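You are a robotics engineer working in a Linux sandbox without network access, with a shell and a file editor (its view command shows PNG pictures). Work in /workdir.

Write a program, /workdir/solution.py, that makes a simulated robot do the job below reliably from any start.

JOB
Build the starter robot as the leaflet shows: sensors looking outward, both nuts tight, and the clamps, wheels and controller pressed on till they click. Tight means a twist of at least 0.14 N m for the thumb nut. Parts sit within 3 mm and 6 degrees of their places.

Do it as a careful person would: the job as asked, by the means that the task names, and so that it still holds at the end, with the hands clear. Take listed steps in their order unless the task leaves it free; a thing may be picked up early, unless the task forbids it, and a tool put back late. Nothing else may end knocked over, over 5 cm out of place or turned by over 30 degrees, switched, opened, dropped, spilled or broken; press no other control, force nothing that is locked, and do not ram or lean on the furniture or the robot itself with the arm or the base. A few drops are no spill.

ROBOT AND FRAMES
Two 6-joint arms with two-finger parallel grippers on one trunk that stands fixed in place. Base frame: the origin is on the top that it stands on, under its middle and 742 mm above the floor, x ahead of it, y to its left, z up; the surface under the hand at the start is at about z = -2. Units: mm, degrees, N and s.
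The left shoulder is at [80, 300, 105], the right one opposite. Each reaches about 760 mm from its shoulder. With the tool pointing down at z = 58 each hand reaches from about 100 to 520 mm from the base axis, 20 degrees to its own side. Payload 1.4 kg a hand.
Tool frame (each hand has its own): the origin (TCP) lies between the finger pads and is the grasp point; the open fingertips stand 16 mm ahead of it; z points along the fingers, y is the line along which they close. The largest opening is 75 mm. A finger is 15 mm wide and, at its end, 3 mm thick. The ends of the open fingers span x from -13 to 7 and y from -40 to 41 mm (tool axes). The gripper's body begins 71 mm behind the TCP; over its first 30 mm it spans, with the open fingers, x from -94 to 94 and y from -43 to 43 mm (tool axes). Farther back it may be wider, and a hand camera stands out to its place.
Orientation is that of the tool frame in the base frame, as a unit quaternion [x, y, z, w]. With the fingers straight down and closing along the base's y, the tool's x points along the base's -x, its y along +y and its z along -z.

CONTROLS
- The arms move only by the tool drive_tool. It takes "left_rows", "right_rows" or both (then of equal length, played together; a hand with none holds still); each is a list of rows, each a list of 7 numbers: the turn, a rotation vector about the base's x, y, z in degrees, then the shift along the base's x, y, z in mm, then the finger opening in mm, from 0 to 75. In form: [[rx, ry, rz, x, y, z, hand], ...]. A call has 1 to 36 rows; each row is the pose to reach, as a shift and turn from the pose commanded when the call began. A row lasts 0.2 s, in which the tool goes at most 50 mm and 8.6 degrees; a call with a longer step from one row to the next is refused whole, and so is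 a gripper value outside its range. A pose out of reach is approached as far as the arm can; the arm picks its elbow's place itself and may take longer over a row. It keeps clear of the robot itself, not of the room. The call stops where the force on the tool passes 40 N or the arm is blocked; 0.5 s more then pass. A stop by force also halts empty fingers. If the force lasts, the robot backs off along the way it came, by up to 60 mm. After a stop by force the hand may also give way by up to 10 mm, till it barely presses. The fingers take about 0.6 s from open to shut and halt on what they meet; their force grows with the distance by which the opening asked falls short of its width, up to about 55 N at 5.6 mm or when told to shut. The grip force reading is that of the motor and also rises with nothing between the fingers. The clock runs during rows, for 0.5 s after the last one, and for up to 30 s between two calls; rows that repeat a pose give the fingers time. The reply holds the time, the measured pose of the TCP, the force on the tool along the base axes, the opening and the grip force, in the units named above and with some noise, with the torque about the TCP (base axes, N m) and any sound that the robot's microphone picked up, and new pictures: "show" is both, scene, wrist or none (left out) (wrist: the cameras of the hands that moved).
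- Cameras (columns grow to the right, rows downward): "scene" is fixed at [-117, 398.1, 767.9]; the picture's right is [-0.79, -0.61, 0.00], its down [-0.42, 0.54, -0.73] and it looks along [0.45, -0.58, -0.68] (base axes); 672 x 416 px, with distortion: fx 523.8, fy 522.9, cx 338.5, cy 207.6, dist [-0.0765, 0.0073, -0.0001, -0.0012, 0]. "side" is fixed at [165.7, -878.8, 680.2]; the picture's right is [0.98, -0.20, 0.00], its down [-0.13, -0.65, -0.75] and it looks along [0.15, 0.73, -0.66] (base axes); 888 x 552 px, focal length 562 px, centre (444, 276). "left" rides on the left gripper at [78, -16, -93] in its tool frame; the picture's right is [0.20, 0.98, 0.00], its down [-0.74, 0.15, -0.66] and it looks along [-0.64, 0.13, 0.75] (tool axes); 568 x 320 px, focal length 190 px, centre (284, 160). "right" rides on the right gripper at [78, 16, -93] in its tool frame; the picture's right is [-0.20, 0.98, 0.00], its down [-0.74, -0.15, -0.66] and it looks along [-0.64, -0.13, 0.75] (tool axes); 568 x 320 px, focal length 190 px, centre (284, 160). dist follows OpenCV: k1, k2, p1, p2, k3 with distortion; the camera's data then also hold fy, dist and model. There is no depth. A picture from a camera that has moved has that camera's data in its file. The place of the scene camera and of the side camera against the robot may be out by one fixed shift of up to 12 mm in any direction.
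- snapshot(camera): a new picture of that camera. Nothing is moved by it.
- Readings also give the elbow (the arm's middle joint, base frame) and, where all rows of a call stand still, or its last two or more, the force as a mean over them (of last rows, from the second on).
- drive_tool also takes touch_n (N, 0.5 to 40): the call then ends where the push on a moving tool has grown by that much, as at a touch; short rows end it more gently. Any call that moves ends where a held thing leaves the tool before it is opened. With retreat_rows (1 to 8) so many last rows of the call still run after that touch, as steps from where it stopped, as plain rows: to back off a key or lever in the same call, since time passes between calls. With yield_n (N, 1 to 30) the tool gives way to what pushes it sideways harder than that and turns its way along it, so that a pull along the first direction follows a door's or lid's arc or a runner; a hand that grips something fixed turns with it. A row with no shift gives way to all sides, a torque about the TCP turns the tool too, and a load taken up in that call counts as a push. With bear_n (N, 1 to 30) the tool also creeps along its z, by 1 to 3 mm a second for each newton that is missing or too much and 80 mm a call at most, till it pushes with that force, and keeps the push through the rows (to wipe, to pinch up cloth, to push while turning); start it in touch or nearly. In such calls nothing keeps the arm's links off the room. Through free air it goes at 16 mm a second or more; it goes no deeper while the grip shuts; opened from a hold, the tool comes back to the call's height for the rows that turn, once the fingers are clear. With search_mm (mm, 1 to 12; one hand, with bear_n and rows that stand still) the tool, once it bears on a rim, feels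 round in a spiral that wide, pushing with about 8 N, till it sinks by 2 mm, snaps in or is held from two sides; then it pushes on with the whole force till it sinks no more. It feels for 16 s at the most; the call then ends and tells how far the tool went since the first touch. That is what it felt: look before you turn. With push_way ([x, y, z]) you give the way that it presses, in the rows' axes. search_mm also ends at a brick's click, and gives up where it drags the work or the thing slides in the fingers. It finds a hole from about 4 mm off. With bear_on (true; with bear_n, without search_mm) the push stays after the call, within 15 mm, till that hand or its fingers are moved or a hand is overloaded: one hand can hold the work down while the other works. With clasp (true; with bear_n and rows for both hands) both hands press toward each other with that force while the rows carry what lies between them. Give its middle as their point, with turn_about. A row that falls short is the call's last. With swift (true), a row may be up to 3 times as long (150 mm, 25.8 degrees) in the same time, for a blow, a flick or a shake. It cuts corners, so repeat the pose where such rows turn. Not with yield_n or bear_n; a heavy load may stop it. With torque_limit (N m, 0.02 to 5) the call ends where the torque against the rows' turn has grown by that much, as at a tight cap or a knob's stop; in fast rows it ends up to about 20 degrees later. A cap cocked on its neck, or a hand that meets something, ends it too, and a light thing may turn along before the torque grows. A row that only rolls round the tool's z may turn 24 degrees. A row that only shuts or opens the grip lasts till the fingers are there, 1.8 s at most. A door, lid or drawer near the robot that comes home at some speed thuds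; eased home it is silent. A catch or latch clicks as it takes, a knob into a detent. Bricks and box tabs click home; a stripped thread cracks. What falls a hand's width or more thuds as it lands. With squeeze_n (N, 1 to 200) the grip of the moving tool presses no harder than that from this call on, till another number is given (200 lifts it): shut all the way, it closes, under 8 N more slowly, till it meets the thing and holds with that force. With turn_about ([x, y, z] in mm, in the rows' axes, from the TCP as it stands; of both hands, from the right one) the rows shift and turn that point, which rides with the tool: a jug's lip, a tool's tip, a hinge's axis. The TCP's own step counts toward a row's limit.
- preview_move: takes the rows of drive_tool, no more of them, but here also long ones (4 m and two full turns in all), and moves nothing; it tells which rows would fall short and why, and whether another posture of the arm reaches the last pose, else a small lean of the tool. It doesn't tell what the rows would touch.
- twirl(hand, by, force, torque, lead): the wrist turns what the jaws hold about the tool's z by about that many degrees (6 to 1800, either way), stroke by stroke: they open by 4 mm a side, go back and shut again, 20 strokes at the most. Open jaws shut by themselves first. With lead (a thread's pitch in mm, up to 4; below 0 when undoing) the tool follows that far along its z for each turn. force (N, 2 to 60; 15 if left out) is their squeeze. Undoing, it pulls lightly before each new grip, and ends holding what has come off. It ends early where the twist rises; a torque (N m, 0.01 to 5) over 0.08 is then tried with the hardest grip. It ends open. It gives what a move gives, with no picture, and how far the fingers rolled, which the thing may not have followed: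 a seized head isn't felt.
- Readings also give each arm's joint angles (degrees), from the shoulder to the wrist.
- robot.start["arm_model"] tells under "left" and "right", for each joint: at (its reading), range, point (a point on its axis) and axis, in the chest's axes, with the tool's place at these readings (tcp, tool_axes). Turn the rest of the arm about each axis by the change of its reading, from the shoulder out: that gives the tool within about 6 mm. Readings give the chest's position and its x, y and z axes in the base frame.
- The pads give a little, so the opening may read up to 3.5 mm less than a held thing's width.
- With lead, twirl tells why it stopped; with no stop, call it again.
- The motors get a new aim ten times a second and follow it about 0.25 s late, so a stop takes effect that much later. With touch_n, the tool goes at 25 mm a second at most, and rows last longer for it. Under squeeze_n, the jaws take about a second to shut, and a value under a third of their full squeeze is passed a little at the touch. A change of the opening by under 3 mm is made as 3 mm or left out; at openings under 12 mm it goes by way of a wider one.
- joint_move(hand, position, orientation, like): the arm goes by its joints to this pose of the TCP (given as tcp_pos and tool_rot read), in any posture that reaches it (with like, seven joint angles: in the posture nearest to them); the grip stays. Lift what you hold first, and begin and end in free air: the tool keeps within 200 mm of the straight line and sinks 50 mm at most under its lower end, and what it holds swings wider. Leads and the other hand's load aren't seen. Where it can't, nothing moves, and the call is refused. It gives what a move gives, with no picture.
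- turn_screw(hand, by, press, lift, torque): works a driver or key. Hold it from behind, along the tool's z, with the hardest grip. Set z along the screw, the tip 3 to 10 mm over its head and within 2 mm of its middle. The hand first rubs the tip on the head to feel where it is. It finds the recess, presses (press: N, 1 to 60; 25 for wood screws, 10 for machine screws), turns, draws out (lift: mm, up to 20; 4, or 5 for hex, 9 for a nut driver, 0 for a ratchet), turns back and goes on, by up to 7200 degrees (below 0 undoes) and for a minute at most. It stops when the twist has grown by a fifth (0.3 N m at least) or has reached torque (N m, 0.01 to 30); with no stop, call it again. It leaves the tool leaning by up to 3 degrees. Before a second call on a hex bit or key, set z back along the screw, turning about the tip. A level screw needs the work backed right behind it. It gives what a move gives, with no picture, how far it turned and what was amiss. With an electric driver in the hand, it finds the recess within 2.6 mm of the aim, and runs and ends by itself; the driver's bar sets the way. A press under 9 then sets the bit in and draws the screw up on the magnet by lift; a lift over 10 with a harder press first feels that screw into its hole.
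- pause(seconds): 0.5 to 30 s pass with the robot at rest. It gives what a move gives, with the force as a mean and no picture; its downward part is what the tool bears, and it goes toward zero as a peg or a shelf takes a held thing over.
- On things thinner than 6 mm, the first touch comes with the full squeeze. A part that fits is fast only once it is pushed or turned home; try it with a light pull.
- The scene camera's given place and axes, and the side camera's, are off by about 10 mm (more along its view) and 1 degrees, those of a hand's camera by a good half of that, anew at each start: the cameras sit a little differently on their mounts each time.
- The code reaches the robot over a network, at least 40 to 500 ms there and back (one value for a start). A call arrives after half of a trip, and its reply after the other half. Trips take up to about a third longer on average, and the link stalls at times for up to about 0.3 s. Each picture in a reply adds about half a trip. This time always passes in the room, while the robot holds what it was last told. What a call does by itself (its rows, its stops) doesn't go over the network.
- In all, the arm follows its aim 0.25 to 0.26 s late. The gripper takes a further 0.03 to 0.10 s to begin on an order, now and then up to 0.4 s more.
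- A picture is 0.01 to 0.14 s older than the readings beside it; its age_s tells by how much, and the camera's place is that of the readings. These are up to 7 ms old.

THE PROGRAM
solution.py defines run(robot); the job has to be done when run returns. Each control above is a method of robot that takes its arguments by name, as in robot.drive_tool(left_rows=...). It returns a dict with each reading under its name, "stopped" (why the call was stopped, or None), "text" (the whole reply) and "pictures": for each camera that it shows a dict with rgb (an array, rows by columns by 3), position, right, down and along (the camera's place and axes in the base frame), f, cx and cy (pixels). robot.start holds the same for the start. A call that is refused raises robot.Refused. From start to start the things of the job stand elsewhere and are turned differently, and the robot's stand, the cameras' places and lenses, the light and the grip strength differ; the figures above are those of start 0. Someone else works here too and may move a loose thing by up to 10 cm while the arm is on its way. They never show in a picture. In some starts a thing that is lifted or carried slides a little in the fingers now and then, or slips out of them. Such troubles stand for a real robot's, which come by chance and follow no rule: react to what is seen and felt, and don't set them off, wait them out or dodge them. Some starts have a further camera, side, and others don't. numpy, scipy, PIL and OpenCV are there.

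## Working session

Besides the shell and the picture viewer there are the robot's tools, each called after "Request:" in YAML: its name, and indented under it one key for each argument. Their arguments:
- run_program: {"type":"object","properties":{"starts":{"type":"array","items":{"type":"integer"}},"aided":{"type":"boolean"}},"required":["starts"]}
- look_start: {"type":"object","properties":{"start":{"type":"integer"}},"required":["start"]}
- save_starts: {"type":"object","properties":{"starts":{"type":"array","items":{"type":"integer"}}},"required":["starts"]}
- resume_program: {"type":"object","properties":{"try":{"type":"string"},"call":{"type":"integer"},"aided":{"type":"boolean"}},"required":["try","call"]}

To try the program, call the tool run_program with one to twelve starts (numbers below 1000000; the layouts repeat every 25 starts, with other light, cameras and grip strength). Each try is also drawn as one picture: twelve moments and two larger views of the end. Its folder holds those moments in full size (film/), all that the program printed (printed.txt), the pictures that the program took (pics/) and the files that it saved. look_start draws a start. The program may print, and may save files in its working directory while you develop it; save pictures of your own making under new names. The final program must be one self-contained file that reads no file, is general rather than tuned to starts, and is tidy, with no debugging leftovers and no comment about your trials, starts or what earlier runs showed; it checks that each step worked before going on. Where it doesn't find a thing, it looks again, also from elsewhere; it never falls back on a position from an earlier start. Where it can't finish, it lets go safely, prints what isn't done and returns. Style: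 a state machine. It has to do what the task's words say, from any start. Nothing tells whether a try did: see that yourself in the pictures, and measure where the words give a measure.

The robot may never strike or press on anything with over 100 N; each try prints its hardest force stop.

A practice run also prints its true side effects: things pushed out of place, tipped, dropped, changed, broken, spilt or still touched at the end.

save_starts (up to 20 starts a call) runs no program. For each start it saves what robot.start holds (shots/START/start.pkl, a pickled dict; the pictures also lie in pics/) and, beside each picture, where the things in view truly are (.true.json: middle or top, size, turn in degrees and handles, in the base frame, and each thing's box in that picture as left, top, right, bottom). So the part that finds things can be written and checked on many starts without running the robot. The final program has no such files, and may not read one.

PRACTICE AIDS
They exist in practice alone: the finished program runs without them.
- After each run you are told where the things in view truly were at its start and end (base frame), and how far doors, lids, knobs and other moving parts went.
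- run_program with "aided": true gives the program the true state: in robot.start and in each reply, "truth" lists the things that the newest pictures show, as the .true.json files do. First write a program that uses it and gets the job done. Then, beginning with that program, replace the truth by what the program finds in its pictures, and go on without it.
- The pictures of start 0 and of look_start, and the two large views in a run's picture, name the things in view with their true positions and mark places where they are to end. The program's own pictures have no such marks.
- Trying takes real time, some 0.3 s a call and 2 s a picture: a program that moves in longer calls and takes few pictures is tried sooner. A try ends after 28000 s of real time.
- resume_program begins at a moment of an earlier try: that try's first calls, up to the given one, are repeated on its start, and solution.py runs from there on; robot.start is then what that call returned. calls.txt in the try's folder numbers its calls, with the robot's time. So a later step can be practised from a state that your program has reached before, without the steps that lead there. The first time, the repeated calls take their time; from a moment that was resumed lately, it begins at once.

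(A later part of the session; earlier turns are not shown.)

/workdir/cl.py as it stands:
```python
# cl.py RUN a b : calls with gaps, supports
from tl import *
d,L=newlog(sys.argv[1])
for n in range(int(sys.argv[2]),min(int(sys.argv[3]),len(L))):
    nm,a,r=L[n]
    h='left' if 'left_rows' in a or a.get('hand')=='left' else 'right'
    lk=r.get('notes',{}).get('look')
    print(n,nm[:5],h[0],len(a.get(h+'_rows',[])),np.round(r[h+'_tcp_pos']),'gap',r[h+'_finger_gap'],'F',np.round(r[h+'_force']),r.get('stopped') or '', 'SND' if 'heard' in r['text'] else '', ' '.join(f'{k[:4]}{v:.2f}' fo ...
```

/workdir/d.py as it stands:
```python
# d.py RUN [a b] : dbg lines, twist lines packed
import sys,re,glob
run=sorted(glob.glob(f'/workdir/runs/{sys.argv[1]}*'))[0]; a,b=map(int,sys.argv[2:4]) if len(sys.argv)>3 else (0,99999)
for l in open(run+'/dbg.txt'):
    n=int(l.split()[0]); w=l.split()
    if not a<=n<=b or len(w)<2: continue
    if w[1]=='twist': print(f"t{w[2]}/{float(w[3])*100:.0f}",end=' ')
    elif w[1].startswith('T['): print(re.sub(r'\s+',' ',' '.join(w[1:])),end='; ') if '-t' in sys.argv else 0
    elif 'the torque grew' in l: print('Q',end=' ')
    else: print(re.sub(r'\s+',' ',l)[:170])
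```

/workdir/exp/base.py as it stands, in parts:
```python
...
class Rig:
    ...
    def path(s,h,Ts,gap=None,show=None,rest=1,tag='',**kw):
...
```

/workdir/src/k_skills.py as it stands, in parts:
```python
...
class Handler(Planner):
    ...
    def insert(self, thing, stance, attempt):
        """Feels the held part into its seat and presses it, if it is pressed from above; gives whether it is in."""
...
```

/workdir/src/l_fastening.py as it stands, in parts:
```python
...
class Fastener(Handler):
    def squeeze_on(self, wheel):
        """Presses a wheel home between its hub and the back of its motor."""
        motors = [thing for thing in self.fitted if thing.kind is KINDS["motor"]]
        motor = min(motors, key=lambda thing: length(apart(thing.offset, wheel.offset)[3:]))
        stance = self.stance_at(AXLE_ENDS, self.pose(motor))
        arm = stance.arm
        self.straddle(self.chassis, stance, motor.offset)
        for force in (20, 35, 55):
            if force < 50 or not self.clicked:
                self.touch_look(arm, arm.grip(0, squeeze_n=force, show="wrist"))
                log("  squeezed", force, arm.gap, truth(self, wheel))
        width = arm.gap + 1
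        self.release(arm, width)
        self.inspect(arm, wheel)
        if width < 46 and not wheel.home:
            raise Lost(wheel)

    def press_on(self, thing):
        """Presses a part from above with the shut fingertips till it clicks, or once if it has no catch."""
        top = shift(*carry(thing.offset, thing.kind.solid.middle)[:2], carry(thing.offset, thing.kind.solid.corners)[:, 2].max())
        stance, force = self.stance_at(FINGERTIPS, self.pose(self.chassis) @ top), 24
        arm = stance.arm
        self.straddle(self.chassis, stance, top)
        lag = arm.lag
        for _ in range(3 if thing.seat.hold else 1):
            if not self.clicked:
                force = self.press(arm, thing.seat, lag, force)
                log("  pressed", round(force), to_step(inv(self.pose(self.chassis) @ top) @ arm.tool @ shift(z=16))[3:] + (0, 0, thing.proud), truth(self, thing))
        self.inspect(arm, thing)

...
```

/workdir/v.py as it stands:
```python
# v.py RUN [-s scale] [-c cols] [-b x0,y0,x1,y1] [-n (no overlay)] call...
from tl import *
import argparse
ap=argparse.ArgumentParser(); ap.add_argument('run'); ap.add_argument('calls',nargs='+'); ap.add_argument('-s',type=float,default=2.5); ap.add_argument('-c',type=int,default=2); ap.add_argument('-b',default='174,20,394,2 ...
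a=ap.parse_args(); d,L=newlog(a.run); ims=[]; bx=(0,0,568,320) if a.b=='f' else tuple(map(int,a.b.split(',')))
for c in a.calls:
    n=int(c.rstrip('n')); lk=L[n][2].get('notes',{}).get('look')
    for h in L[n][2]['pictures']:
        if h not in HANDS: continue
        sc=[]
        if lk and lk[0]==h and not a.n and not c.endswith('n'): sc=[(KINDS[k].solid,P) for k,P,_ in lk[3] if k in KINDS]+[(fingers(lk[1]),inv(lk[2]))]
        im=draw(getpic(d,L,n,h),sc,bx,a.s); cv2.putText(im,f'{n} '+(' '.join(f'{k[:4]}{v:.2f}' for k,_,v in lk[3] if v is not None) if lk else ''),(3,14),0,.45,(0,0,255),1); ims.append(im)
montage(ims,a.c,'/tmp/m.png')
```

Request:
run_program:
  starts: [101,102,103,104,105,106,107,108,109,110,111,112]
  aided: true

```text
start 101: the program ran to its end; ended at 3461 s after 1239 calls; force stops 0; side effects: none; picture: runs/060_start101/film.png
truly, at the start (base frame, mm): robot chassis middle [362.0, -198.0, 22.0], turned 55.0 degrees; square motor middle [255.0, -91.0, 6.0], turned 155.0 degrees; square motor middle [436.0, -287.0, 6.0], turned 127.0 degrees; spacer middle [257.0, -266.0, 10.0], turned 68.0 degrees; spacer middle [619.0, -419.0, 10.0], turned -83.0 degrees; spacer middle [203.0, -226.0, 10.0], turned 150.0 degrees; spacer middle [506.0, -339.0, 10.0], turned 157.0 degrees; deck board middle [325.0, -8.0, 15.0], turned -74.0 degrees; yellow battery middle [105.0, -87.0, 5.0], turned -60.0 degrees; wall sensor middle [508.0, -398.0, 12.0], turned 38.0 degrees; wall sensor middle [279.0, -402.0, 12.0], turned -67.0 degrees; wall sensor middle [459.0, -232.0, 12.0], turned -59.0 degrees; motor clamp middle [173.0, 59.0, 5.0], turned 70.0 degrees; drive wheel middle [200.0, 2.0, 22.0], turned -63.0 degrees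; thumb nut middle [241.0, -319.0, 5.0], turned -29.0 degrees; motor clamp middle [404.0, -111.0, 5.0], turned -149.0 degrees
truly, at the end (base frame, mm): robot chassis middle [235.0, -100.0, 22.0], turned 142.0 degrees; square motor middle [243.0, -141.0, 18.0], turned -42.0 degrees; square motor middle [193.0, -102.0, 18.0], turned -34.0 degrees; spacer middle [179.0, -117.0, 22.0], turned -92.0 degrees; spacer middle [231.0, -158.0, 22.0], turned -1.0 degrees; spacer middle [211.0, -89.0, 22.0], turned -164.0 degrees; spacer middle [251.0, -121.0, 22.0], turned -69.0 degrees; deck board middle [218.0, -121.0, 39.0], turned 142.0 degrees; yellow battery middle [246.0, -86.0, 18.0], turned -38.0 degrees; wall sensor middle [269.0, -57.0, 24.0], turned 142.0 degrees; wall sensor middle [289.0, -86.0, 24.0], turned 96.0 degrees; wall sensor middle [236.0, -45.0, 24.0], turned -173.0 degrees; motor clamp middle [237.0, -136.0, 19.0], turned -37.0 degrees; drive wheel middle [176.0, -88.0, 18.0], turned -136.0 degrees; thumb nut middle [179.0, -118.0, 44.0], turned 167.0 degrees; motor clamp middle [199.0, -107.0, 19.0], turned 140.0 degrees
Stopped because no nut was found. Not done: nut, controller.
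home 16 of 18 calls 1239

start 102: the program ran to its end; ended at 2789 s after 1149 calls; force stops 0; side effects: none; picture: runs/060_start102/film.png
truly, at the start (base frame, mm): robot chassis middle [354.0, -81.0, 15.0], turned 135.0 degrees; square motor middle [258.0, -219.0, -1.0], turned 105.0 degrees; square motor middle [446.0, -200.0, -1.0], turned 157.0 degrees; spacer middle [222.0, -251.0, 3.0], turned 82.0 degrees; spacer middle [513.0, -393.0, 3.0], turned -136.0 degrees; spacer middle [76.0, -41.0, 3.0], turned -97.0 degrees; spacer middle [511.0, -122.0, 3.0], turned -2.0 degrees; deck board middle [270.0, 82.0, 8.0], turned -68.0 degrees; yellow battery middle [259.0, 247.0, -2.0], turned 43.0 degrees; wall sensor middle [285.0, -291.0, 5.0], turned -39.0 degrees; wall sensor middle [306.0, -156.0, 5.0], turned -25.0 degrees; wall sensor middle [440.0, -419.0, 5.0], turned 127.0 degrees; motor clamp middle [223.0, -76.0, -2.0], turned -34.0 degrees; drive wheel middle [157.0, -105.0, 15.0], turned -41.0 degrees; thumb nut middle [398.0, -381.0, -2.0], turned 60.0 degrees; motor clamp middle [534.0, -352.0, -2.0], turned 93.0 degrees
truly, at the end (base frame, mm): robot chassis middle [316.0, -112.0, 15.0], turned 174.0 degrees; square motor middle [282.0, -136.0, 11.0], turned 179.0 degrees; square motor middle [344.0, -142.0, 11.0], turned 170.0 degrees; spacer middle [343.0, -164.0, 15.0], turned 32.0 degrees; spacer middle [340.0, -121.0, 15.0], turned 47.0 degrees; spacer middle [278.0, -157.0, 15.0], turned -90.0 degrees; spacer middle [289.0, -116.0, 15.0], turned -175.0 degrees; deck board middle [313.0, -140.0, 32.0], turned 174.0 degrees; yellow battery middle [318.0, -94.0, 11.0], turned 174.0 degrees; wall sensor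 middle [353.0, -71.0, 17.0], turned 129.0 degrees; wall sensor middle [286.0, -65.0, 17.0], turned -140.0 degrees; wall sensor middle [321.0, -58.0, 17.0], turned 175.0 degrees; motor clamp middle [289.0, -137.0, 12.0], turned -7.0 degrees; drive wheel middle [367.0, -144.0, 11.0], turned -93.0 degrees; thumb nut middle [278.0, -157.0, 37.0], turned -134.0 degrees; drive wheel middle [259.0, -134.0, 11.0], turned 84.0 degrees
The starter robot is built.
home 18 of 18 calls 1149

start 103: the program ran to its end; ended at 2186 s after 1090 calls; force stops 0; side effects: none; picture: runs/060_start103/film.png
truly, at the start (base frame, mm): robot chassis middle [250.0, 204.0, 20.0], turned -133.0 degrees; square motor middle [426.0, 199.0, 3.0], turned 75.0 degrees; square motor middle [166.0, 135.0, 3.0], turned 36.0 degrees; spacer middle [533.0, 371.0, 7.0], turned -61.0 degrees; spacer middle [116.0, 4.0, 7.0], turned -22.0 degrees; spacer middle [525.0, 96.0, 7.0], turned -92.0 degrees; spacer middle [266.0, 82.0, 7.0], turned -146.0 degrees; deck board middle [532.0, 232.0, 12.0], turned -115.0 degrees; yellow battery middle [619.0, 367.0, 3.0], turned 102.0 degrees; wall sensor middle [429.0, 110.0, 9.0], turned -35.0 degrees; wall sensor middle [209.0, -140.0, 9.0], turned -100.0 degrees; wall sensor middle [450.0, 155.0, 9.0], turned 73.0 degrees; motor clamp middle [346.0, 91.0, 2.0], turned 129.0 degrees; drive wheel middle [344.0, 347.0, 19.0], turned -147.0 degrees; thumb nut middle [317.0, 130.0, 3.0], turned -40.0 degrees; motor clamp middle [356.0, 246.0, 2.0], turned 180.0 degrees
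truly, at the end (base frame, mm): robot chassis middle [298.0, 73.0, 20.0], turned -9.0 degrees; square motor middle [271.0, 105.0, 15.0], turned 167.0 degrees; square motor middle [333.0, 96.0, 15.0], turned 176.0 degrees; spacer middle [338.0, 117.0, 19.0], turned 98.0 degrees; spacer middle [325.0, 76.0, 19.0], turned -172.0 degrees; spacer middle [274.0, 83.0, 19.0], turned -74.0 degrees; spacer middle [273.0, 127.0, 19.0], turned 132.0 degrees; deck board middle [303.0, 101.0, 36.0], turned -8.0 degrees; yellow battery middle [295.0, 56.0, 15.0], turned 171.0 degrees; wall sensor middle [290.0, 19.0, 22.0], turned -8.0 degrees; wall sensor middle [325.0, 25.0, 21.0], turned 37.0 degrees; wall sensor middle [259.0, 35.0, 22.0], turned -54.0 degrees; motor clamp middle [326.0, 97.0, 17.0], turned 171.0 degrees; drive wheel middle [249.0, 109.0, 15.0], turned 129.0 degrees; thumb nut middle [338.0, 116.0, 41.0], turned -14.0 degrees; motor clamp middle [279.0, 104.0, 17.0], turned 173.0 degrees
The starter robot is built.
home 18 of 18 calls 1090

start 104: the program ran to its end; ended at 1938 s after 887 calls; force stops 0; side effects: none; picture: runs/060_start104/film.png
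truly, at the start (base frame, mm): robot chassis middle [391.0, 179.0, 23.0], turned -47.0 degrees; square motor middle [424.0, 294.0, 6.0], turned 48.0 degrees; square motor middle [304.0, 81.0, 6.0], turned 35.0 degrees; spacer middle [740.0, 333.0, 10.0], turned -99.0 degrees; spacer middle [389.0, -110.0, 10.0], turned -164.0 degrees; spacer middle [472.0, 336.0, 10.0], turned -10.0 degrees; spacer middle [243.0, 163.0, 10.0], turned 33.0 degrees; deck board middle [548.0, 305.0, 15.0], turned -138.0 degrees; yellow battery middle [496.0, 112.0, 5.0], turned -60.0 degrees; wall sensor middle [68.0, 112.0, 12.0], turned 172.0 degrees; wall sensor middle [283.0, 135.0, 12.0], turned 176.0 degrees; wall sensor middle [437.0, 52.0, 12.0], turned 5.0 degrees; motor clamp middle [325.0, 229.0, 5.0], turned 54.0 degrees; drive wheel middle [366.0, 340.0, 22.0], turned -130.0 degrees; thumb nut middle [143.0, 167.0, 5.0], turned -134.0 degrees; motor clamp middle [290.0, -192.0, 5.0], turned 70.0 degrees
truly, at the end (base frame, mm): robot chassis middle [317.0, 183.0, 23.0], turned 12.0 degrees; square motor middle [342.0, 216.0, 18.0], turned 94.0 degrees; square motor middle [280.0, 203.0, 18.0], turned 8.0 degrees; spacer middle [290.0, 183.0, 22.0], turned 23.0 degrees; spacer middle [339.0, 237.0, 22.0], turned -157.0 degrees; spacer middle [341.0, 195.0, 22.0], turned 32.0 degrees; spacer middle [274.0, 223.0, 22.0], turned -69.0 degrees; deck board middle [311.0, 209.0, 39.0], turned 12.0 degrees; yellow battery middle [321.0, 165.0, 19.0], turned 12.0 degrees; wall sensor middle [329.0, 129.0, 24.0], turned 12.0 degrees; wall sensor middle [294.0, 132.0, 24.0], turned -32.0 degrees; wall sensor middle [359.0, 147.0, 24.0], turned 57.0 degrees; motor clamp middle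 [288.0, 204.0, 20.0], turned 13.0 degrees; drive wheel middle [364.0, 221.0, 18.0], turned 102.0 degrees; thumb nut middle [339.0, 237.0, 44.0], turned 9.0 degrees; motor clamp middle [335.0, 215.0, 20.0], turned 12.0 degrees
The starter robot is built.
home 18 of 18 calls 887

start 105: the program ran to its end; ended at 1923 s after 886 calls; force stops 0; side effects: none; picture: runs/060_start105/film.png
truly, at the start (base frame, mm): robot chassis middle [355.0, -165.0, 19.0], turned -107.0 degrees; square motor middle [184.0, -159.0, 3.0], turned 57.0 degrees; square motor middle [138.0, -239.0, 3.0], turned 85.0 degrees; spacer middle [94.0, 32.0, 7.0], turned 137.0 degrees; spacer middle [349.0, -579.0, 7.0], turned 168.0 degrees; spacer middle [236.0, -145.0, 7.0], turned -7.0 degrees; spacer middle [226.0, -306.0, 7.0], turned 65.0 degrees; deck board middle [324.0, -12.0, 12.0], turned -110.0 degrees; yellow battery middle [156.0, 71.0, 2.0], turned 62.0 degrees; wall sensor middle [142.0, -474.0, 9.0], turned -117.0 degrees; wall sensor middle [388.0, -603.0, 9.0], turned 163.0 degrees; wall sensor middle [220.0, -382.0, 9.0], turned 167.0 degrees; motor clamp middle [153.0, -24.0, 2.0], turned 56.0 degrees; drive wheel middle [122.0, -86.0, 19.0], turned -69.0 degrees; thumb nut middle [265.0, -335.0, 2.0], turned 144.0 degrees; motor clamp middle [235.0, -216.0, 2.0], turned -164.0 degrees
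truly, at the end (base frame, mm): robot chassis middle [234.0, -143.0, 19.0], turned 178.0 degrees; square motor middle [264.0, -172.0, 15.0], turned -7.0 degrees; square motor middle [201.0, -169.0, 15.0], turned 79.0 degrees; spacer middle [265.0, -192.0, 19.0], turned -40.0 degrees; spacer middle [199.0, -190.0, 19.0], turned 37.0 degrees; spacer middle [260.0, -150.0, 19.0], turned 36.0 degrees; spacer middle [208.0, -148.0, 19.0], turned -15.0 degrees; deck board middle [233.0, -170.0, 36.0], turned 178.0 degrees; yellow battery middle [234.0, -126.0, 15.0], turned -2.0 degrees; wall sensor middle [202.0, -97.0, 21.0], turned -137.0 degrees; wall sensor middle [269.0, -100.0, 21.0], turned 133.0 degrees; wall sensor middle [236.0, -88.0, 21.0], turned 178.0 degrees; drive wheel middle [287.0, -172.0, 15.0], turned 83.0 degrees; thumb nut middle [199.0, -190.0, 41.0], turned -50.0 degrees; motor clamp middle [257.0, -171.0, 17.0], turned -4.0 degrees; drive wheel middle [179.0, -168.0, 15.0], turned 85.0 degrees
The starter robot is built.
home 18 of 18 calls 886

start 106: the program ran to its end; ended at 2001 s after 1029 calls; force stops 0; side effects: none; picture: runs/060_start106/film.png
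truly, at the start (base frame, mm): robot chassis middle [356.0, -81.0, 19.0], turned -176.0 degrees; square motor middle [185.0, 126.0, 3.0], turned 89.0 degrees; square motor middle [247.0, -67.0, 3.0], turned 85.0 degrees; spacer middle [246.0, 118.0, 7.0], turned 92.0 degrees; spacer middle [199.0, 45.0, 7.0], turned 84.0 degrees; spacer middle [174.0, -144.0, 7.0], turned -146.0 degrees; spacer middle [288.0, -196.0, 7.0], turned -117.0 degrees; deck board middle [380.0, 259.0, 12.0], turned -69.0 degrees; yellow battery middle [389.0, 391.0, 2.0], turned 124.0 degrees; wall sensor middle [284.0, -347.0, 9.0], turned -100.0 degrees; wall sensor middle [457.0, -126.0, 9.0], turned -122.0 degrees; wall sensor middle [438.0, -255.0, 9.0], turned -1.0 degrees; motor clamp middle [231.0, 165.0, 2.0], turned 33.0 degrees; drive wheel middle [144.0, 217.0, 18.0], turned -123.0 degrees; thumb nut middle [301.0, 73.0, 2.0], turned 111.0 degrees; motor clamp middle [421.0, 17.0, 2.0], turned 18.0 degrees
truly, at the end (base frame, mm): robot chassis middle [321.0, -104.0, 19.0], turned -178.0 degrees; square motor middle [353.0, -131.0, 15.0], turned -80.0 degrees; square motor middle [290.0, -133.0, 15.0], turned 6.0 degrees; spacer middle [347.0, -110.0, 18.0], turned 159.0 degrees; spacer middle [295.0, -112.0, 18.0], turned -172.0 degrees; spacer middle [355.0, -152.0, 18.0], turned 56.0 degrees; spacer middle [290.0, -154.0, 18.0], turned -144.0 degrees; deck board middle [321.0, -132.0, 35.0], turned -178.0 degrees; yellow battery middle [321.0, -87.0, 14.0], turned -178.0 degrees; wall sensor middle [286.0, -61.0, 21.0], turned -135.0 degrees; wall sensor middle [353.0, -59.0, 21.0], turned 137.0 degrees; wall sensor middle [319.0, -50.0, 21.0], turned -179.0 degrees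; motor clamp middle [346.0, -131.0, 16.0], turned -178.0 degrees; drive wheel middle [268.0, -133.0, 15.0], turned -89.0 degrees; thumb nut middle [355.0, -152.0, 40.0], turned -120.0 degrees; motor clamp middle [298.0, -133.0, 16.0], turned 0.0 degrees
The starter robot is built.
home 18 of 18 calls 1029

start 107: the program ran to its end; ended at 268 s after 42 calls; force stops 0; side effects: none; picture: runs/060_start107/film.png
truly, at the start (base frame, mm): robot chassis middle [472.0, 11.0, 21.0], turned -87.0 degrees; square motor middle [488.0, -195.0, 4.0], turned 139.0 degrees; square motor middle [618.0, -187.0, 4.0], turned -163.0 degrees; spacer middle [689.0, 52.0, 8.0], turned -167.0 degrees; spacer middle [448.0, -246.0, 8.0], turned -147.0 degrees; spacer middle [594.0, -98.0, 8.0], turned -109.0 degrees; spacer middle [659.0, -47.0, 8.0], turned -159.0 degrees; deck board middle [305.0, 74.0, 13.0], turned 3.0 degrees; yellow battery middle [367.0, -160.0, 3.0], turned -149.0 degrees; wall sensor middle [803.0, -172.0, 10.0], turned 116.0 degrees; wall sensor middle [932.0, -182.0, 10.0], turned 28.0 degrees; wall sensor middle [919.0, -97.0, 10.0], turned -45.0 degrees; motor clamp middle [592.0, 31.0, 3.0], turned 87.0 degrees; drive wheel middle [356.0, -48.0, 20.0], turned 7.0 degrees; thumb nut middle [858.0, 65.0, 3.0], turned 39.0 degrees; motor clamp middle [845.0, -131.0, 3.0], turned -74.0 degrees
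truly, at the end (base frame, mm): robot chassis middle [472.0, 11.0, 21.0], turned -87.0 degrees; square motor middle [488.0, -195.0, 4.0], turned 139.0 degrees; square motor middle [618.0, -187.0, 4.0], turned -163.0 degrees; spacer middle [689.0, 52.0, 8.0], turned -167.0 degrees; spacer middle [448.0, -246.0, 8.0], turned -147.0 degrees; spacer middle [594.0, -98.0, 8.0], turned -109.0 degrees; spacer middle [659.0, -47.0, 8.0], turned -159.0 degrees; deck board middle [305.0, 74.0, 13.0], turned 3.0 degrees; yellow battery middle [367.0, -160.0, 3.0], turned -149.0 degrees; wall sensor middle [803.0, -172.0, 10.0], turned 116.0 degrees; wall sensor middle [932.0, -182.0, 10.0], turned 28.0 degrees; wall sensor middle [919.0, -97.0, 10.0], turned -45.0 degrees; motor clamp middle [592.0, 31.0, 3.0], turned 87.0 degrees; drive wheel middle [356.0, -48.0, 20.0], turned 7.0 degrees; thumb nut middle [858.0, 65.0, 3.0], turned 39.0 degrees; motor clamp middle [845.0, -131.0, 3.0], turned -74.0 degrees
Stopped because the left arm cannot get out of the way. Not done: motor, motor, clamp, clamp, wheel, wheel, battery, sensor, sensor, sensor, spacer, spacer, spacer, spacer, deck, nut, nut, controller.
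home 0 of 18 calls 42

start 108: the program ran to its end; ended at 1950 s after 936 calls; force stops 1, the hardest at 40 N; side effects: none; picture: runs/060_start108/film.png
truly, at the start (base frame, mm): robot chassis middle [294.0, 136.0, 22.0], turned -70.0 degrees; square motor middle [323.0, 251.0, 5.0], turned 122.0 degrees; square motor middle [327.0, 24.0, 5.0], turned 90.0 degrees; spacer middle [433.0, 205.0, 9.0], turned 178.0 degrees; spacer middle [292.0, 44.0, 9.0], turned -46.0 degrees; spacer middle [112.0, 150.0, 9.0], turned 34.0 degrees; spacer middle [231.0, -297.0, 9.0], turned -31.0 degrees; deck board middle [403.0, 392.0, 14.0], turned -81.0 degrees; yellow battery middle [243.0, 293.0, 4.0], turned 134.0 degrees; wall sensor middle [140.0, -64.0, 11.0], turned -148.0 degrees; wall sensor middle [185.0, 40.0, 11.0], turned -169.0 degrees; wall sensor middle [354.0, -236.0, 11.0], turned 10.0 degrees; motor clamp middle [374.0, 497.0, 4.0], turned -141.0 degrees; drive wheel middle [313.0, 367.0, 21.0], turned -89.0 degrees; thumb nut middle [356.0, -43.0, 4.0], turned 20.0 degrees; motor clamp middle [387.0, 238.0, 4.0], turned -178.0 degrees
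truly, at the end (base frame, mm): robot chassis middle [295.0, 150.0, 22.0], turned -4.0 degrees; square motor middle [266.0, 179.0, 17.0], turned 172.0 degrees; square motor middle [328.0, 175.0, 17.0], turned 174.0 degrees; spacer middle [266.0, 200.0, 21.0], turned 41.0 degrees; spacer middle [331.0, 196.0, 21.0], turned 42.0 degrees; spacer middle [321.0, 154.0, 21.0], turned 40.0 degrees; spacer middle [270.0, 158.0, 21.0], turned 175.0 degrees; deck board middle [297.0, 177.0, 38.0], turned -3.0 degrees; yellow battery middle [294.0, 132.0, 17.0], turned 176.0 degrees; wall sensor middle [259.0, 108.0, 23.0], turned -49.0 degrees; wall sensor middle [326.0, 104.0, 23.0], turned 41.0 degrees; wall sensor middle [292.0, 95.0, 23.0], turned -4.0 degrees; motor clamp middle [321.0, 176.0, 19.0], turned 177.0 degrees; drive wheel middle [351.0, 174.0, 17.0], turned -94.0 degrees; thumb nut middle [265.0, 200.0, 43.0], turned 55.0 degrees; motor clamp middle [273.0, 179.0, 19.0], turned 177.0 degrees
The starter robot is built.
home 18 of 18 calls 936

start 109: the program ran to its end; ended at 747 s after 311 calls; force stops 0; side effects: none; picture: runs/060_start109/film.png
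truly, at the start (base frame, mm): robot chassis middle [549.0, -49.0, 23.0], turned -8.0 degrees; square motor middle [670.0, 39.0, 6.0], turned -18.0 degrees; square motor middle [436.0, 34.0, 6.0], turned -26.0 degrees; spacer middle [806.0, -210.0, 10.0], turned -41.0 degrees; spacer middle [157.0, -203.0, 10.0], turned 145.0 degrees; spacer middle [378.0, -35.0, 10.0], turned 30.0 degrees; spacer middle [465.0, -180.0, 10.0], turned -130.0 degrees; deck board middle [694.0, -159.0, 15.0], turned -176.0 degrees; yellow battery middle [587.0, -166.0, 6.0], turned 32.0 degrees; wall sensor middle [533.0, -169.0, 12.0], turned -126.0 degrees; wall sensor middle [417.0, -69.0, 12.0], turned 159.0 degrees; wall sensor middle [540.0, 155.0, 12.0], turned 109.0 degrees; motor clamp middle [564.0, 98.0, 5.0], turned 129.0 degrees; drive wheel middle [750.0, 111.0, 22.0], turned -160.0 degrees; thumb nut middle [220.0, -7.0, 6.0], turned -118.0 degrees; motor clamp middle [689.0, -11.0, 5.0], turned -4.0 degrees
truly, at the end (base frame, mm): robot chassis middle [446.0, 24.0, 23.0], turned 19.0 degrees; square motor middle [407.0, 39.0, 18.0], turned -74.0 degrees; square motor middle [466.0, 60.0, 18.0], turned 136.0 degrees; spacer middle [806.0, -210.0, 10.0], turned -41.0 degrees; spacer middle [157.0, -203.0, 10.0], turned 145.0 degrees; spacer middle [378.0, -35.0, 10.0], turned 30.0 degrees; spacer middle [465.0, -180.0, 10.0], turned -130.0 degrees; deck board middle [694.0, -159.0, 15.0], turned -176.0 degrees; yellow battery middle [587.0, -166.0, 6.0], turned 32.0 degrees; wall sensor middle [533.0, -169.0, 12.0], turned -126.0 degrees; wall sensor middle [417.0, -69.0, 12.0], turned 159.0 degrees; wall sensor middle [540.0, 155.0, 12.0], turned 109.0 degrees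; motor clamp middle [414.0, 42.0, 21.0], turned -161.0 degrees; drive wheel middle [750.0, 111.0, 22.0], turned -160.0 degrees; thumb nut middle [220.0, -7.0, 6.0], turned -118.0 degrees; motor clamp middle [689.0, -11.0, 5.0], turned -4.0 degrees
Stopped because no hand gets at the clamp. Not done: clamp, clamp, wheel, wheel, battery, sensor, sensor, sensor, spacer, spacer, spacer, spacer, deck, nut, nut, controller.
home 2 of 18 calls 311

start 110: the program ran to its end; ended at 2763 s after 1161 calls; force stops 0; side effects: none; picture: runs/060_start110/film.png
truly, at the start (base frame, mm): robot chassis middle [410.0, -25.0, 18.0], turned 165.0 degrees; square motor middle [217.0, -128.0, 2.0], turned 147.0 degrees; square motor middle [332.0, -262.0, 2.0], turned 143.0 degrees; spacer middle [529.0, -134.0, 6.0], turned 153.0 degrees; spacer middle [636.0, -313.0, 6.0], turned 175.0 degrees; spacer middle [116.0, 157.0, 6.0], turned -103.0 degrees; spacer middle [338.0, -186.0, 6.0], turned -112.0 degrees; deck board middle [259.0, 79.0, 11.0], turned -19.0 degrees; yellow battery middle [228.0, -23.0, 1.0], turned -147.0 degrees; wall sensor middle [323.0, -108.0, 8.0], turned -1.0 degrees; wall sensor middle [436.0, -176.0, 8.0], turned -9.0 degrees; wall sensor middle [480.0, -104.0, 8.0], turned 104.0 degrees; motor clamp middle [402.0, -275.0, 1.0], turned 49.0 degrees; drive wheel middle [175.0, 31.0, 17.0], turned -69.0 degrees; thumb nut middle [263.0, -232.0, 1.0], turned 61.0 degrees; motor clamp middle [297.0, -63.0, 1.0], turned 143.0 degrees
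truly, at the end (base frame, mm): robot chassis middle [282.0, -97.0, 18.0], turned 180.0 degrees; square motor middle [251.0, -124.0, 14.0], turned -99.0 degrees; square motor middle [314.0, -125.0, 14.0], turned 176.0 degrees; spacer middle [308.0, -104.0, 17.0], turned -146.0 degrees; spacer middle [256.0, -103.0, 17.0], turned -99.0 degrees; spacer middle [249.0, -146.0, 17.0], turned 53.0 degrees; spacer middle [315.0, -146.0, 17.0], turned -173.0 degrees; deck board middle [281.0, -125.0, 34.0], turned 180.0 degrees; yellow battery middle [282.0, -80.0, 13.0], turned 180.0 degrees; wall sensor middle [249.0, -53.0, 20.0], turned -135.0 degrees; wall sensor middle [316.0, -53.0, 20.0], turned 135.0 degrees; wall sensor middle [282.0, -42.0, 20.0], turned 180.0 degrees; motor clamp middle [306.0, -125.0, 15.0], turned 179.0 degrees; drive wheel middle [336.0, -124.0, 14.0], turned -90.0 degrees; thumb nut middle [315.0, -146.0, 39.0], turned -30.0 degrees; motor clamp middle [258.0, -124.0, 15.0], turned 0.0 degrees
The starter robot is built.
home 18 of 18 calls 1161

start 111: the program ran to its end; ended at 2491 s after 1115 calls; force stops 0; side effects: none; picture: runs/060_start111/film.png
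truly, at the start (base frame, mm): robot chassis middle [277.0, 173.0, 23.0], turned -83.0 degrees; square motor middle [229.0, 263.0, 6.0], turned 104.0 degrees; square motor middle [265.0, 39.0, 6.0], turned 83.0 degrees; spacer middle [291.0, 250.0, 10.0], turned -128.0 degrees; spacer middle [153.0, -124.0, 10.0], turned -113.0 degrees; spacer middle [137.0, 140.0, 10.0], turned 160.0 degrees; spacer middle [374.0, 62.0, 10.0], turned 116.0 degrees; deck board middle [335.0, 367.0, 15.0], turned -95.0 degrees; yellow battery middle [395.0, 240.0, 6.0], turned -109.0 degrees; wall sensor middle [166.0, -47.0, 12.0], turned -10.0 degrees; wall sensor middle [173.0, 97.0, 12.0], turned 16.0 degrees; wall sensor middle [353.0, -233.0, 12.0], turned -63.0 degrees; motor clamp middle [455.0, 49.0, 5.0], turned -62.0 degrees; drive wheel middle [242.0, 397.0, 22.0], turned -77.0 degrees; thumb nut middle [470.0, -118.0, 6.0], turned -42.0 degrees; motor clamp middle [173.0, 241.0, 5.0], turned -122.0 degrees
truly, at the end (base frame, mm): robot chassis middle [392.0, 120.0, 23.0], turned 26.0 degrees; square motor middle [352.0, 131.0, 18.0], turned 126.0 degrees; square motor middle [408.0, 159.0, 18.0], turned -72.0 degrees; spacer middle [400.0, 179.0, 22.0], turned 16.0 degrees; spacer middle [413.0, 138.0, 22.0], turned 138.0 degrees; spacer middle [341.0, 149.0, 22.0], turned -16.0 degrees; spacer middle [367.0, 115.0, 22.0], turned -178.0 degrees; deck board middle [380.0, 145.0, 39.0], turned 26.0 degrees; yellow battery middle [400.0, 104.0, 18.0], turned -153.0 degrees; wall sensor middle [442.0, 96.0, 24.0], turned 71.0 degrees; wall sensor middle [417.0, 72.0, 24.0], turned 27.0 degrees; wall sensor middle [382.0, 66.0, 24.0], turned -19.0 degrees; motor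 clamp middle [402.0, 156.0, 20.0], turned -154.0 degrees; drive wheel middle [428.0, 169.0, 18.0], turned -63.0 degrees; thumb nut middle [400.0, 179.0, 44.0], turned -41.0 degrees; motor clamp middle [359.0, 134.0, 20.0], turned -154.0 degrees
The starter robot is built.
home 18 of 18 calls 1115

start 112: the program ran to its end; ended at 1989 s after 1025 calls; force stops 0; side effects: none; picture: runs/060_start112/film.png
truly, at the start (base frame, mm): robot chassis middle [318.0, 98.0, 18.0], turned 170.0 degrees; square motor middle [103.0, 185.0, 2.0], turned 75.0 degrees; square motor middle [87.0, 64.0, 2.0], turned 135.0 degrees; spacer middle [234.0, 1.0, 6.0], turned 143.0 degrees; spacer middle [277.0, 204.0, 6.0], turned 19.0 degrees; spacer middle [158.0, 46.0, 6.0], turned -34.0 degrees; spacer middle [343.0, -85.0, 6.0], turned -18.0 degrees; deck board middle [305.0, 367.0, 11.0], turned -79.0 degrees; yellow battery middle [221.0, 432.0, 1.0], turned 43.0 degrees; wall sensor middle [224.0, 82.0, 8.0], turned -173.0 degrees; wall sensor middle [266.0, -273.0, 8.0], turned 101.0 degrees; wall sensor middle [239.0, -165.0, 8.0], turned 157.0 degrees; motor clamp middle [181.0, 152.0, 1.0], turned -155.0 degrees; drive wheel middle [213.0, 280.0, 17.0], turned -111.0 degrees; thumb nut middle [434.0, -273.0, 1.0], turned -7.0 degrees; motor clamp middle [127.0, -141.0, 1.0], turned 150.0 degrees
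truly, at the end (base frame, mm): robot chassis middle [294.0, 135.0, 18.0], turned -18.0 degrees; square motor middle [333.0, 152.0, 14.0], turned -15.0 degrees; square motor middle [273.0, 171.0, 14.0], turned -23.0 degrees; spacer middle [322.0, 134.0, 17.0], turned 50.0 degrees; spacer middle [278.0, 192.0, 17.0], turned -99.0 degrees; spacer middle [341.0, 172.0, 17.0], turned -75.0 degrees; deck board middle [303.0, 161.0, 34.0], turned -18.0 degrees; yellow battery middle [289.0, 119.0, 13.0], turned -17.0 degrees; wall sensor middle [278.0, 84.0, 20.0], turned -18.0 degrees; wall sensor middle [313.0, 83.0, 20.0], turned 27.0 degrees; wall sensor middle [249.0, 104.0, 20.0], turned -63.0 degrees; motor clamp middle [326.0, 154.0, 15.0], turned -19.0 degrees; drive wheel middle [354.0, 144.0, 14.0], turned 72.0 degrees; thumb nut middle [341.0, 171.0, 39.0], turned -54.0 degrees; motor clamp middle [280.0, 169.0, 15.0], turned -16.0 degrees; drive wheel middle [252.0, 178.0, 14.0], turned -108.0 degrees
The starter robot is built.
home 18 of 18 calls 1025
```

```bash
cd /workdir; python3 t_end.py '060_start*' | cut -c1-420; grep -h squeezed runs/060_start*/dbg.txt | awk '{printf "%s:%s ", $3,$4}'
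```

```text
060_start101 1240 battery[-0.  -0.3 -0.6]/3 | 112:left arm has no free w 125:left arm cannot get ou 899:nut? 979:fingers missed nut 1000:nut? 1049:no nut was found 1091:no nut was found 1125:no nut was found 1163:no nut was found 1203:no nut was found 1239:no nut was found
060_start102 1150 | 299:battery? 316:left arm cannot get ou 647:deck? 654:deck?
060_start103 1091 |
060_start104 888 | 473:no hand can take space 490:no hand can take space
060_start105 887 | 51:no hand can take motor
060_start106 1030 | 236:no hand gets at place  424:spacer?
060_start107 43 | 42:left arm cannot get ou 42:left arm cannot get ou 42:left arm cannot get ou 42:left arm cannot get ou 42:left arm cannot get ou 42:left arm cannot get ou 42:left arm cannot get ou 42:left arm cannot get ou
060_start108 937 | 37:motor? 249:wheel faces other way 678:fingers missed nut
060_start109 312 | 112:no hand can take motor 231:clamp is not fast 249:clamp is not fast 264:clamp is not fast 266:no hand gets at clamp 279:no hand gets at clamp 294:no hand gets at clamp 308:no hand gets at clamp 310:no hand gets at clamp 310:no hand gets at clamp 310:no hand gets at clamp 310:no hand gets at clamp
060_start110 1162 | 223:no hand gets at place  240:wheel faces other way 990:controller? 1027:no controller was foun 1066:no hand can take contr 1085:controller faces other
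060_start111 1116 | 272:no hand gets at place  1055:no hand can take contr
060_start112 1026 | 256:no hand gets at place  993:no hand can take contr 995:controller?
20:53.5 35:53.2 20:53.5 35:52.8 20:53.1 35:53.1 20:52.5 35:52.3 20:53.1 35:53.0 20:53.1 35:53.0 20:52.5 35:52.5 20:53.2 35:53.2 20:53.3 35:52.9 20:53.3 35:52.9 20:53.0 35:53.0 20:53.1 35:53.0 20:53.0 35:52.8 20:53.0 35:52.8 20:52.5 35:52.4 20:52.8 35:52.7 20:53.4 35:53.0 20:53.1 35:52.9 20:53.0 35:53.0 20:53.4 35:53.0 
```

```bash
cd /workdir && python3 - <<'E'
import sys; sys.path.insert(0,'/workdir'); from ed import *
sub('l',"""            if force < 50 or not self.clicked:""","""            if not self.clicked:""")
E
python3 d.py 060_start101 880 1010 | cut -c1-150 | head -50
```

```text
t9/31 887 plan nut 20 right [ 675.2 -263.2] [ 285. -400.] [-34, -34] 
899 > stopped in row 3 (right hand): the held thing left the tool; the commanded pose is now the measured one 
899 TROUBLE Lost('the nut is not where it was') [('take', 2692), ('pick', 2154), ('move', 951), ('send', 917)] 
903 plan nut 24 right [ 688.7 -271.6] [ 285. -400.] [-45, -37] 
912 picked -1.4 [ 0. 0.2 0. 1. -0.2 2.1] 
917 set 0.5 
919 release 10.0 0.2 
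921 plan nut 0 right [ 285.1 -399.8] [ 254.3 -162.7] [0, 0] 
930 picked -1.4 [ 0. 0.1 0. 0.1 -0.2 -0.1] 
936 above [-0. -0. 0.1 -0.1 -0.6 14.2] T[242, -111, 22]169/0 - 
937 in [-0. -0.1 0.1 -0. 5.1 8.1] [-0.1 -0.9 -0.3] T[242, -111, 22]169/0 - 
938 in [ 0.3 -0.1 -1.1 -0.6 5.4 4.5] [-0.8 -2.8 0.3] T[242, -110, 22]170/0 - 
939 in [ 0.4 0.3 -2.1 -0.4 5.9 4.3] [ 1.6 -1.1 3.9] T[241, -108, 22]171/0 - 
939 beside 
947 above [-0.3 0.2 0.2 0.2 -0.5 14.2] T[238, -112, 22]172/0 - 
948 in [ 0.3 -0. -0.7 1. -10.5 7.3] [-0.3 -0.3 -1.1] T[238, -112, 22]172/0 - 
949 in [-0.3 0.1 0.9 1.4 -1.7 4.6] [1.1 1.5 2. ] T[239, -114, 22]171/0 - 
950 in [-0.3 0.1 0.5 1. -1.9 4.3] [0.7 0.4 4.1] T[239, -114, 22]171/0 - 
952 release 9.0 0.5 
953 fitted nut False 4.7 0.07 T[239, -114, 22]171/0 - 
953 brace ('left', 31) 64 
953 TROUBLE Awkward('the two hands have no room at the nut') [('fasten', 2756), ('screw_down', 2589)] 
953 slide right [ 0. 0. -30. 0. 15. 0.] 3 5 6 11 
962 release 5.699999999999999 0.3 
964 brace ('left', 29) 80 
979 TROUBLE Trouble('the fingers missed the nut') [('fasten', 2756), ('screw_down', 2597), ('twist', 2560)] 
983 brace ('left', 29) 80 
1000 TROUBLE Lost('the nut is not where it was') [('fasten', 2756), ('screw_down', 2597), ('twist', 2560)] 
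```

View /workdir/runs/060_start101/film.png

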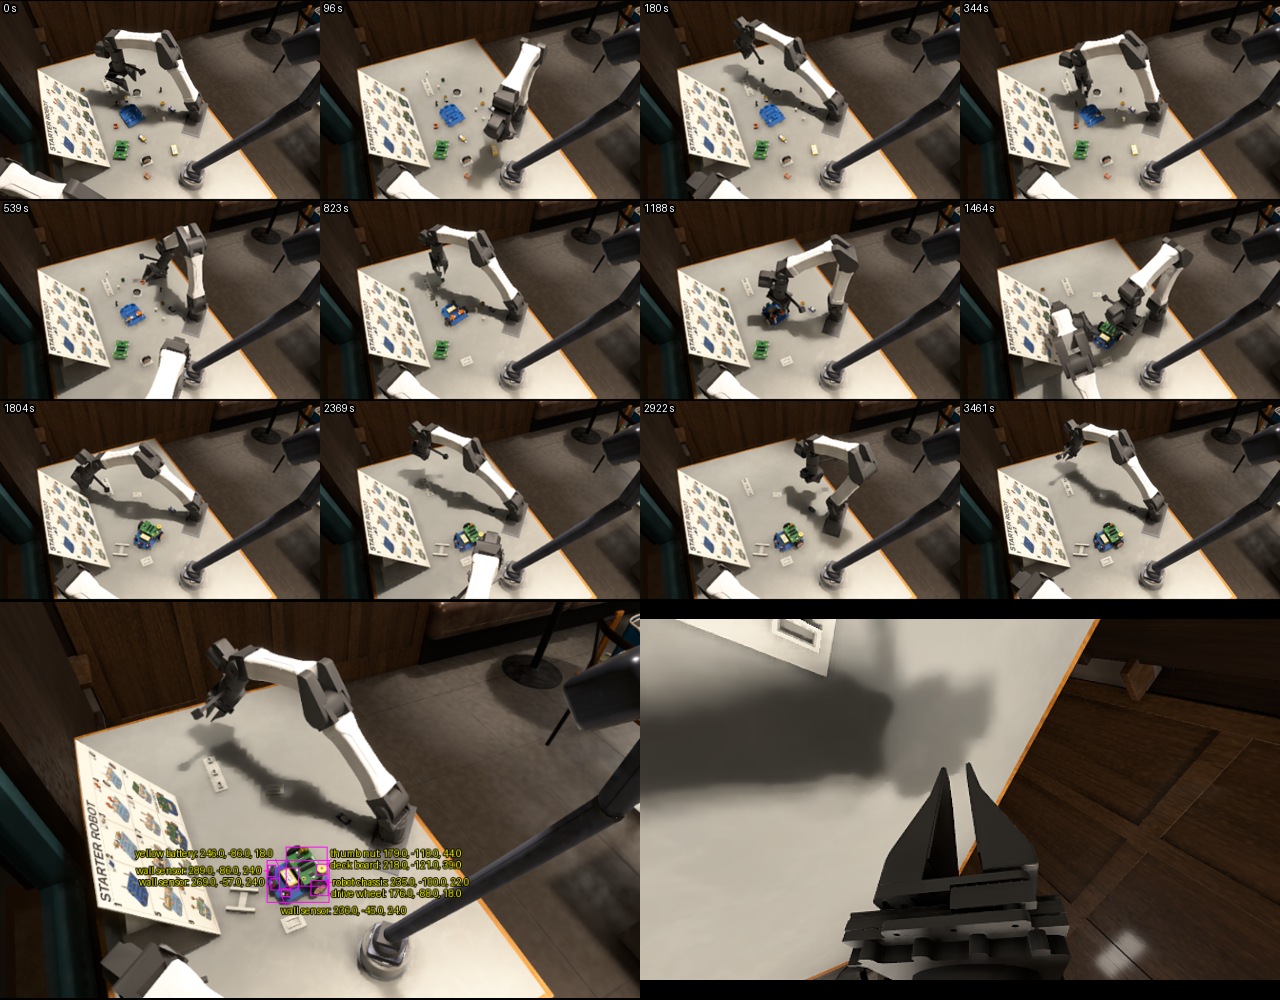

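```bash
cd /workdir && python3 cl.py 060_start101 932 953 | cut -c1-200; python3 v.py 060_start101 -s 2 -c 3 -b 174,0,394,200 936 937 947 948 949 953
```

```text
932 drive r 5 [ 264. -156.   81.] gap 20.6 F [2. 1. 1.]   chas0.45 cont0.49 nut0.34
933 drive r 3 [ 263. -156.   73.] gap 20.6 F [-0.  0.  1.]   chas0.47 cont0.51 nut0.35
934 drive r 2 [ 263. -156.   71.] gap 20.6 F [-0.  0.  0.]   chas0.46 cont0.55 nut0.42
935 drive r 2 [ 263. -156.   73.] gap 20.6 F [-1. -0. -1.]   chas0.47 cont0.54 nut0.39
936 drive r 2 [ 264. -156.   73.] gap 20.6 F [0. 0. 1.]   chas0.48 cont0.53 nut0.40
937 drive r 5 [ 264. -158.   67.] gap 20.6 F [-0. -1. -0.]   chas0.44 cont0.51 nut0.45
938 drive r 5 [ 265. -155.   63.] gap 20.6 F [-1. -3.  0.]   chas0.46 cont0.49 nut0.42
939 drive r 5 [ 264. -153.   63.] gap 20.6 F [ 2. -1.  4.]   chas0.46 cont0.55 nut0.42
940 drive r 1 [ 264. -153.   63.] gap 20.6 F [ 1. -0.  1.]   
941 drive r 4 [ 262. -156.   71.] gap 20.6 F [ 0.  0. -2.]   
942 drive r 3 [ 265. -145.   79.] gap 20.3 F [-0. -1.  0.]   chas0.35 cont0.53 nut0.36
943 drive r 3 [ 265. -144.   74.] gap 20.3 F [ 0. -0.  0.]   chas0.35 cont0.54 nut0.36
944 drive r 2 [ 264. -146.   73.] gap 20.3 F [0. 0. 1.]   chas0.33 cont0.55 nut0.38
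945 drive r 2 [ 262. -147.   70.] gap 20.3 F [-2. -1. -1.]   chas0.33 cont0.54 nut0.40
946 drive r 2 [ 262. -146.   72.] gap 20.3 F [1. 0. 0.]   chas0.34 cont0.52 nut0.40
947 drive r 2 [ 264. -146.   73.] gap 20.3 F [ 0.  1. -0.]   chas0.33 cont0.54 nut0.41
948 drive r 5 [ 263. -146.   66.] gap 20.3 F [-0. -0. -1.]   chas0.38 cont0.58 nut0.43
949 drive r 7 [ 262. -152.   63.] gap 20.3 F [1. 2. 2.]   chas0.47 cont0.54 nut0.38
950 drive r 4 [ 263. -152.   63.] gap 20.3 F [1. 0. 4.]   chas0.44 cont0.50 nut0.41
951 drive r 1 [ 262. -151.   63.] gap 20.3 F [-0. -0. -1.]   
952 drive r 1 [ 263. -151.   63.] gap 31.5 F [ 1. -0.  1.]   
```

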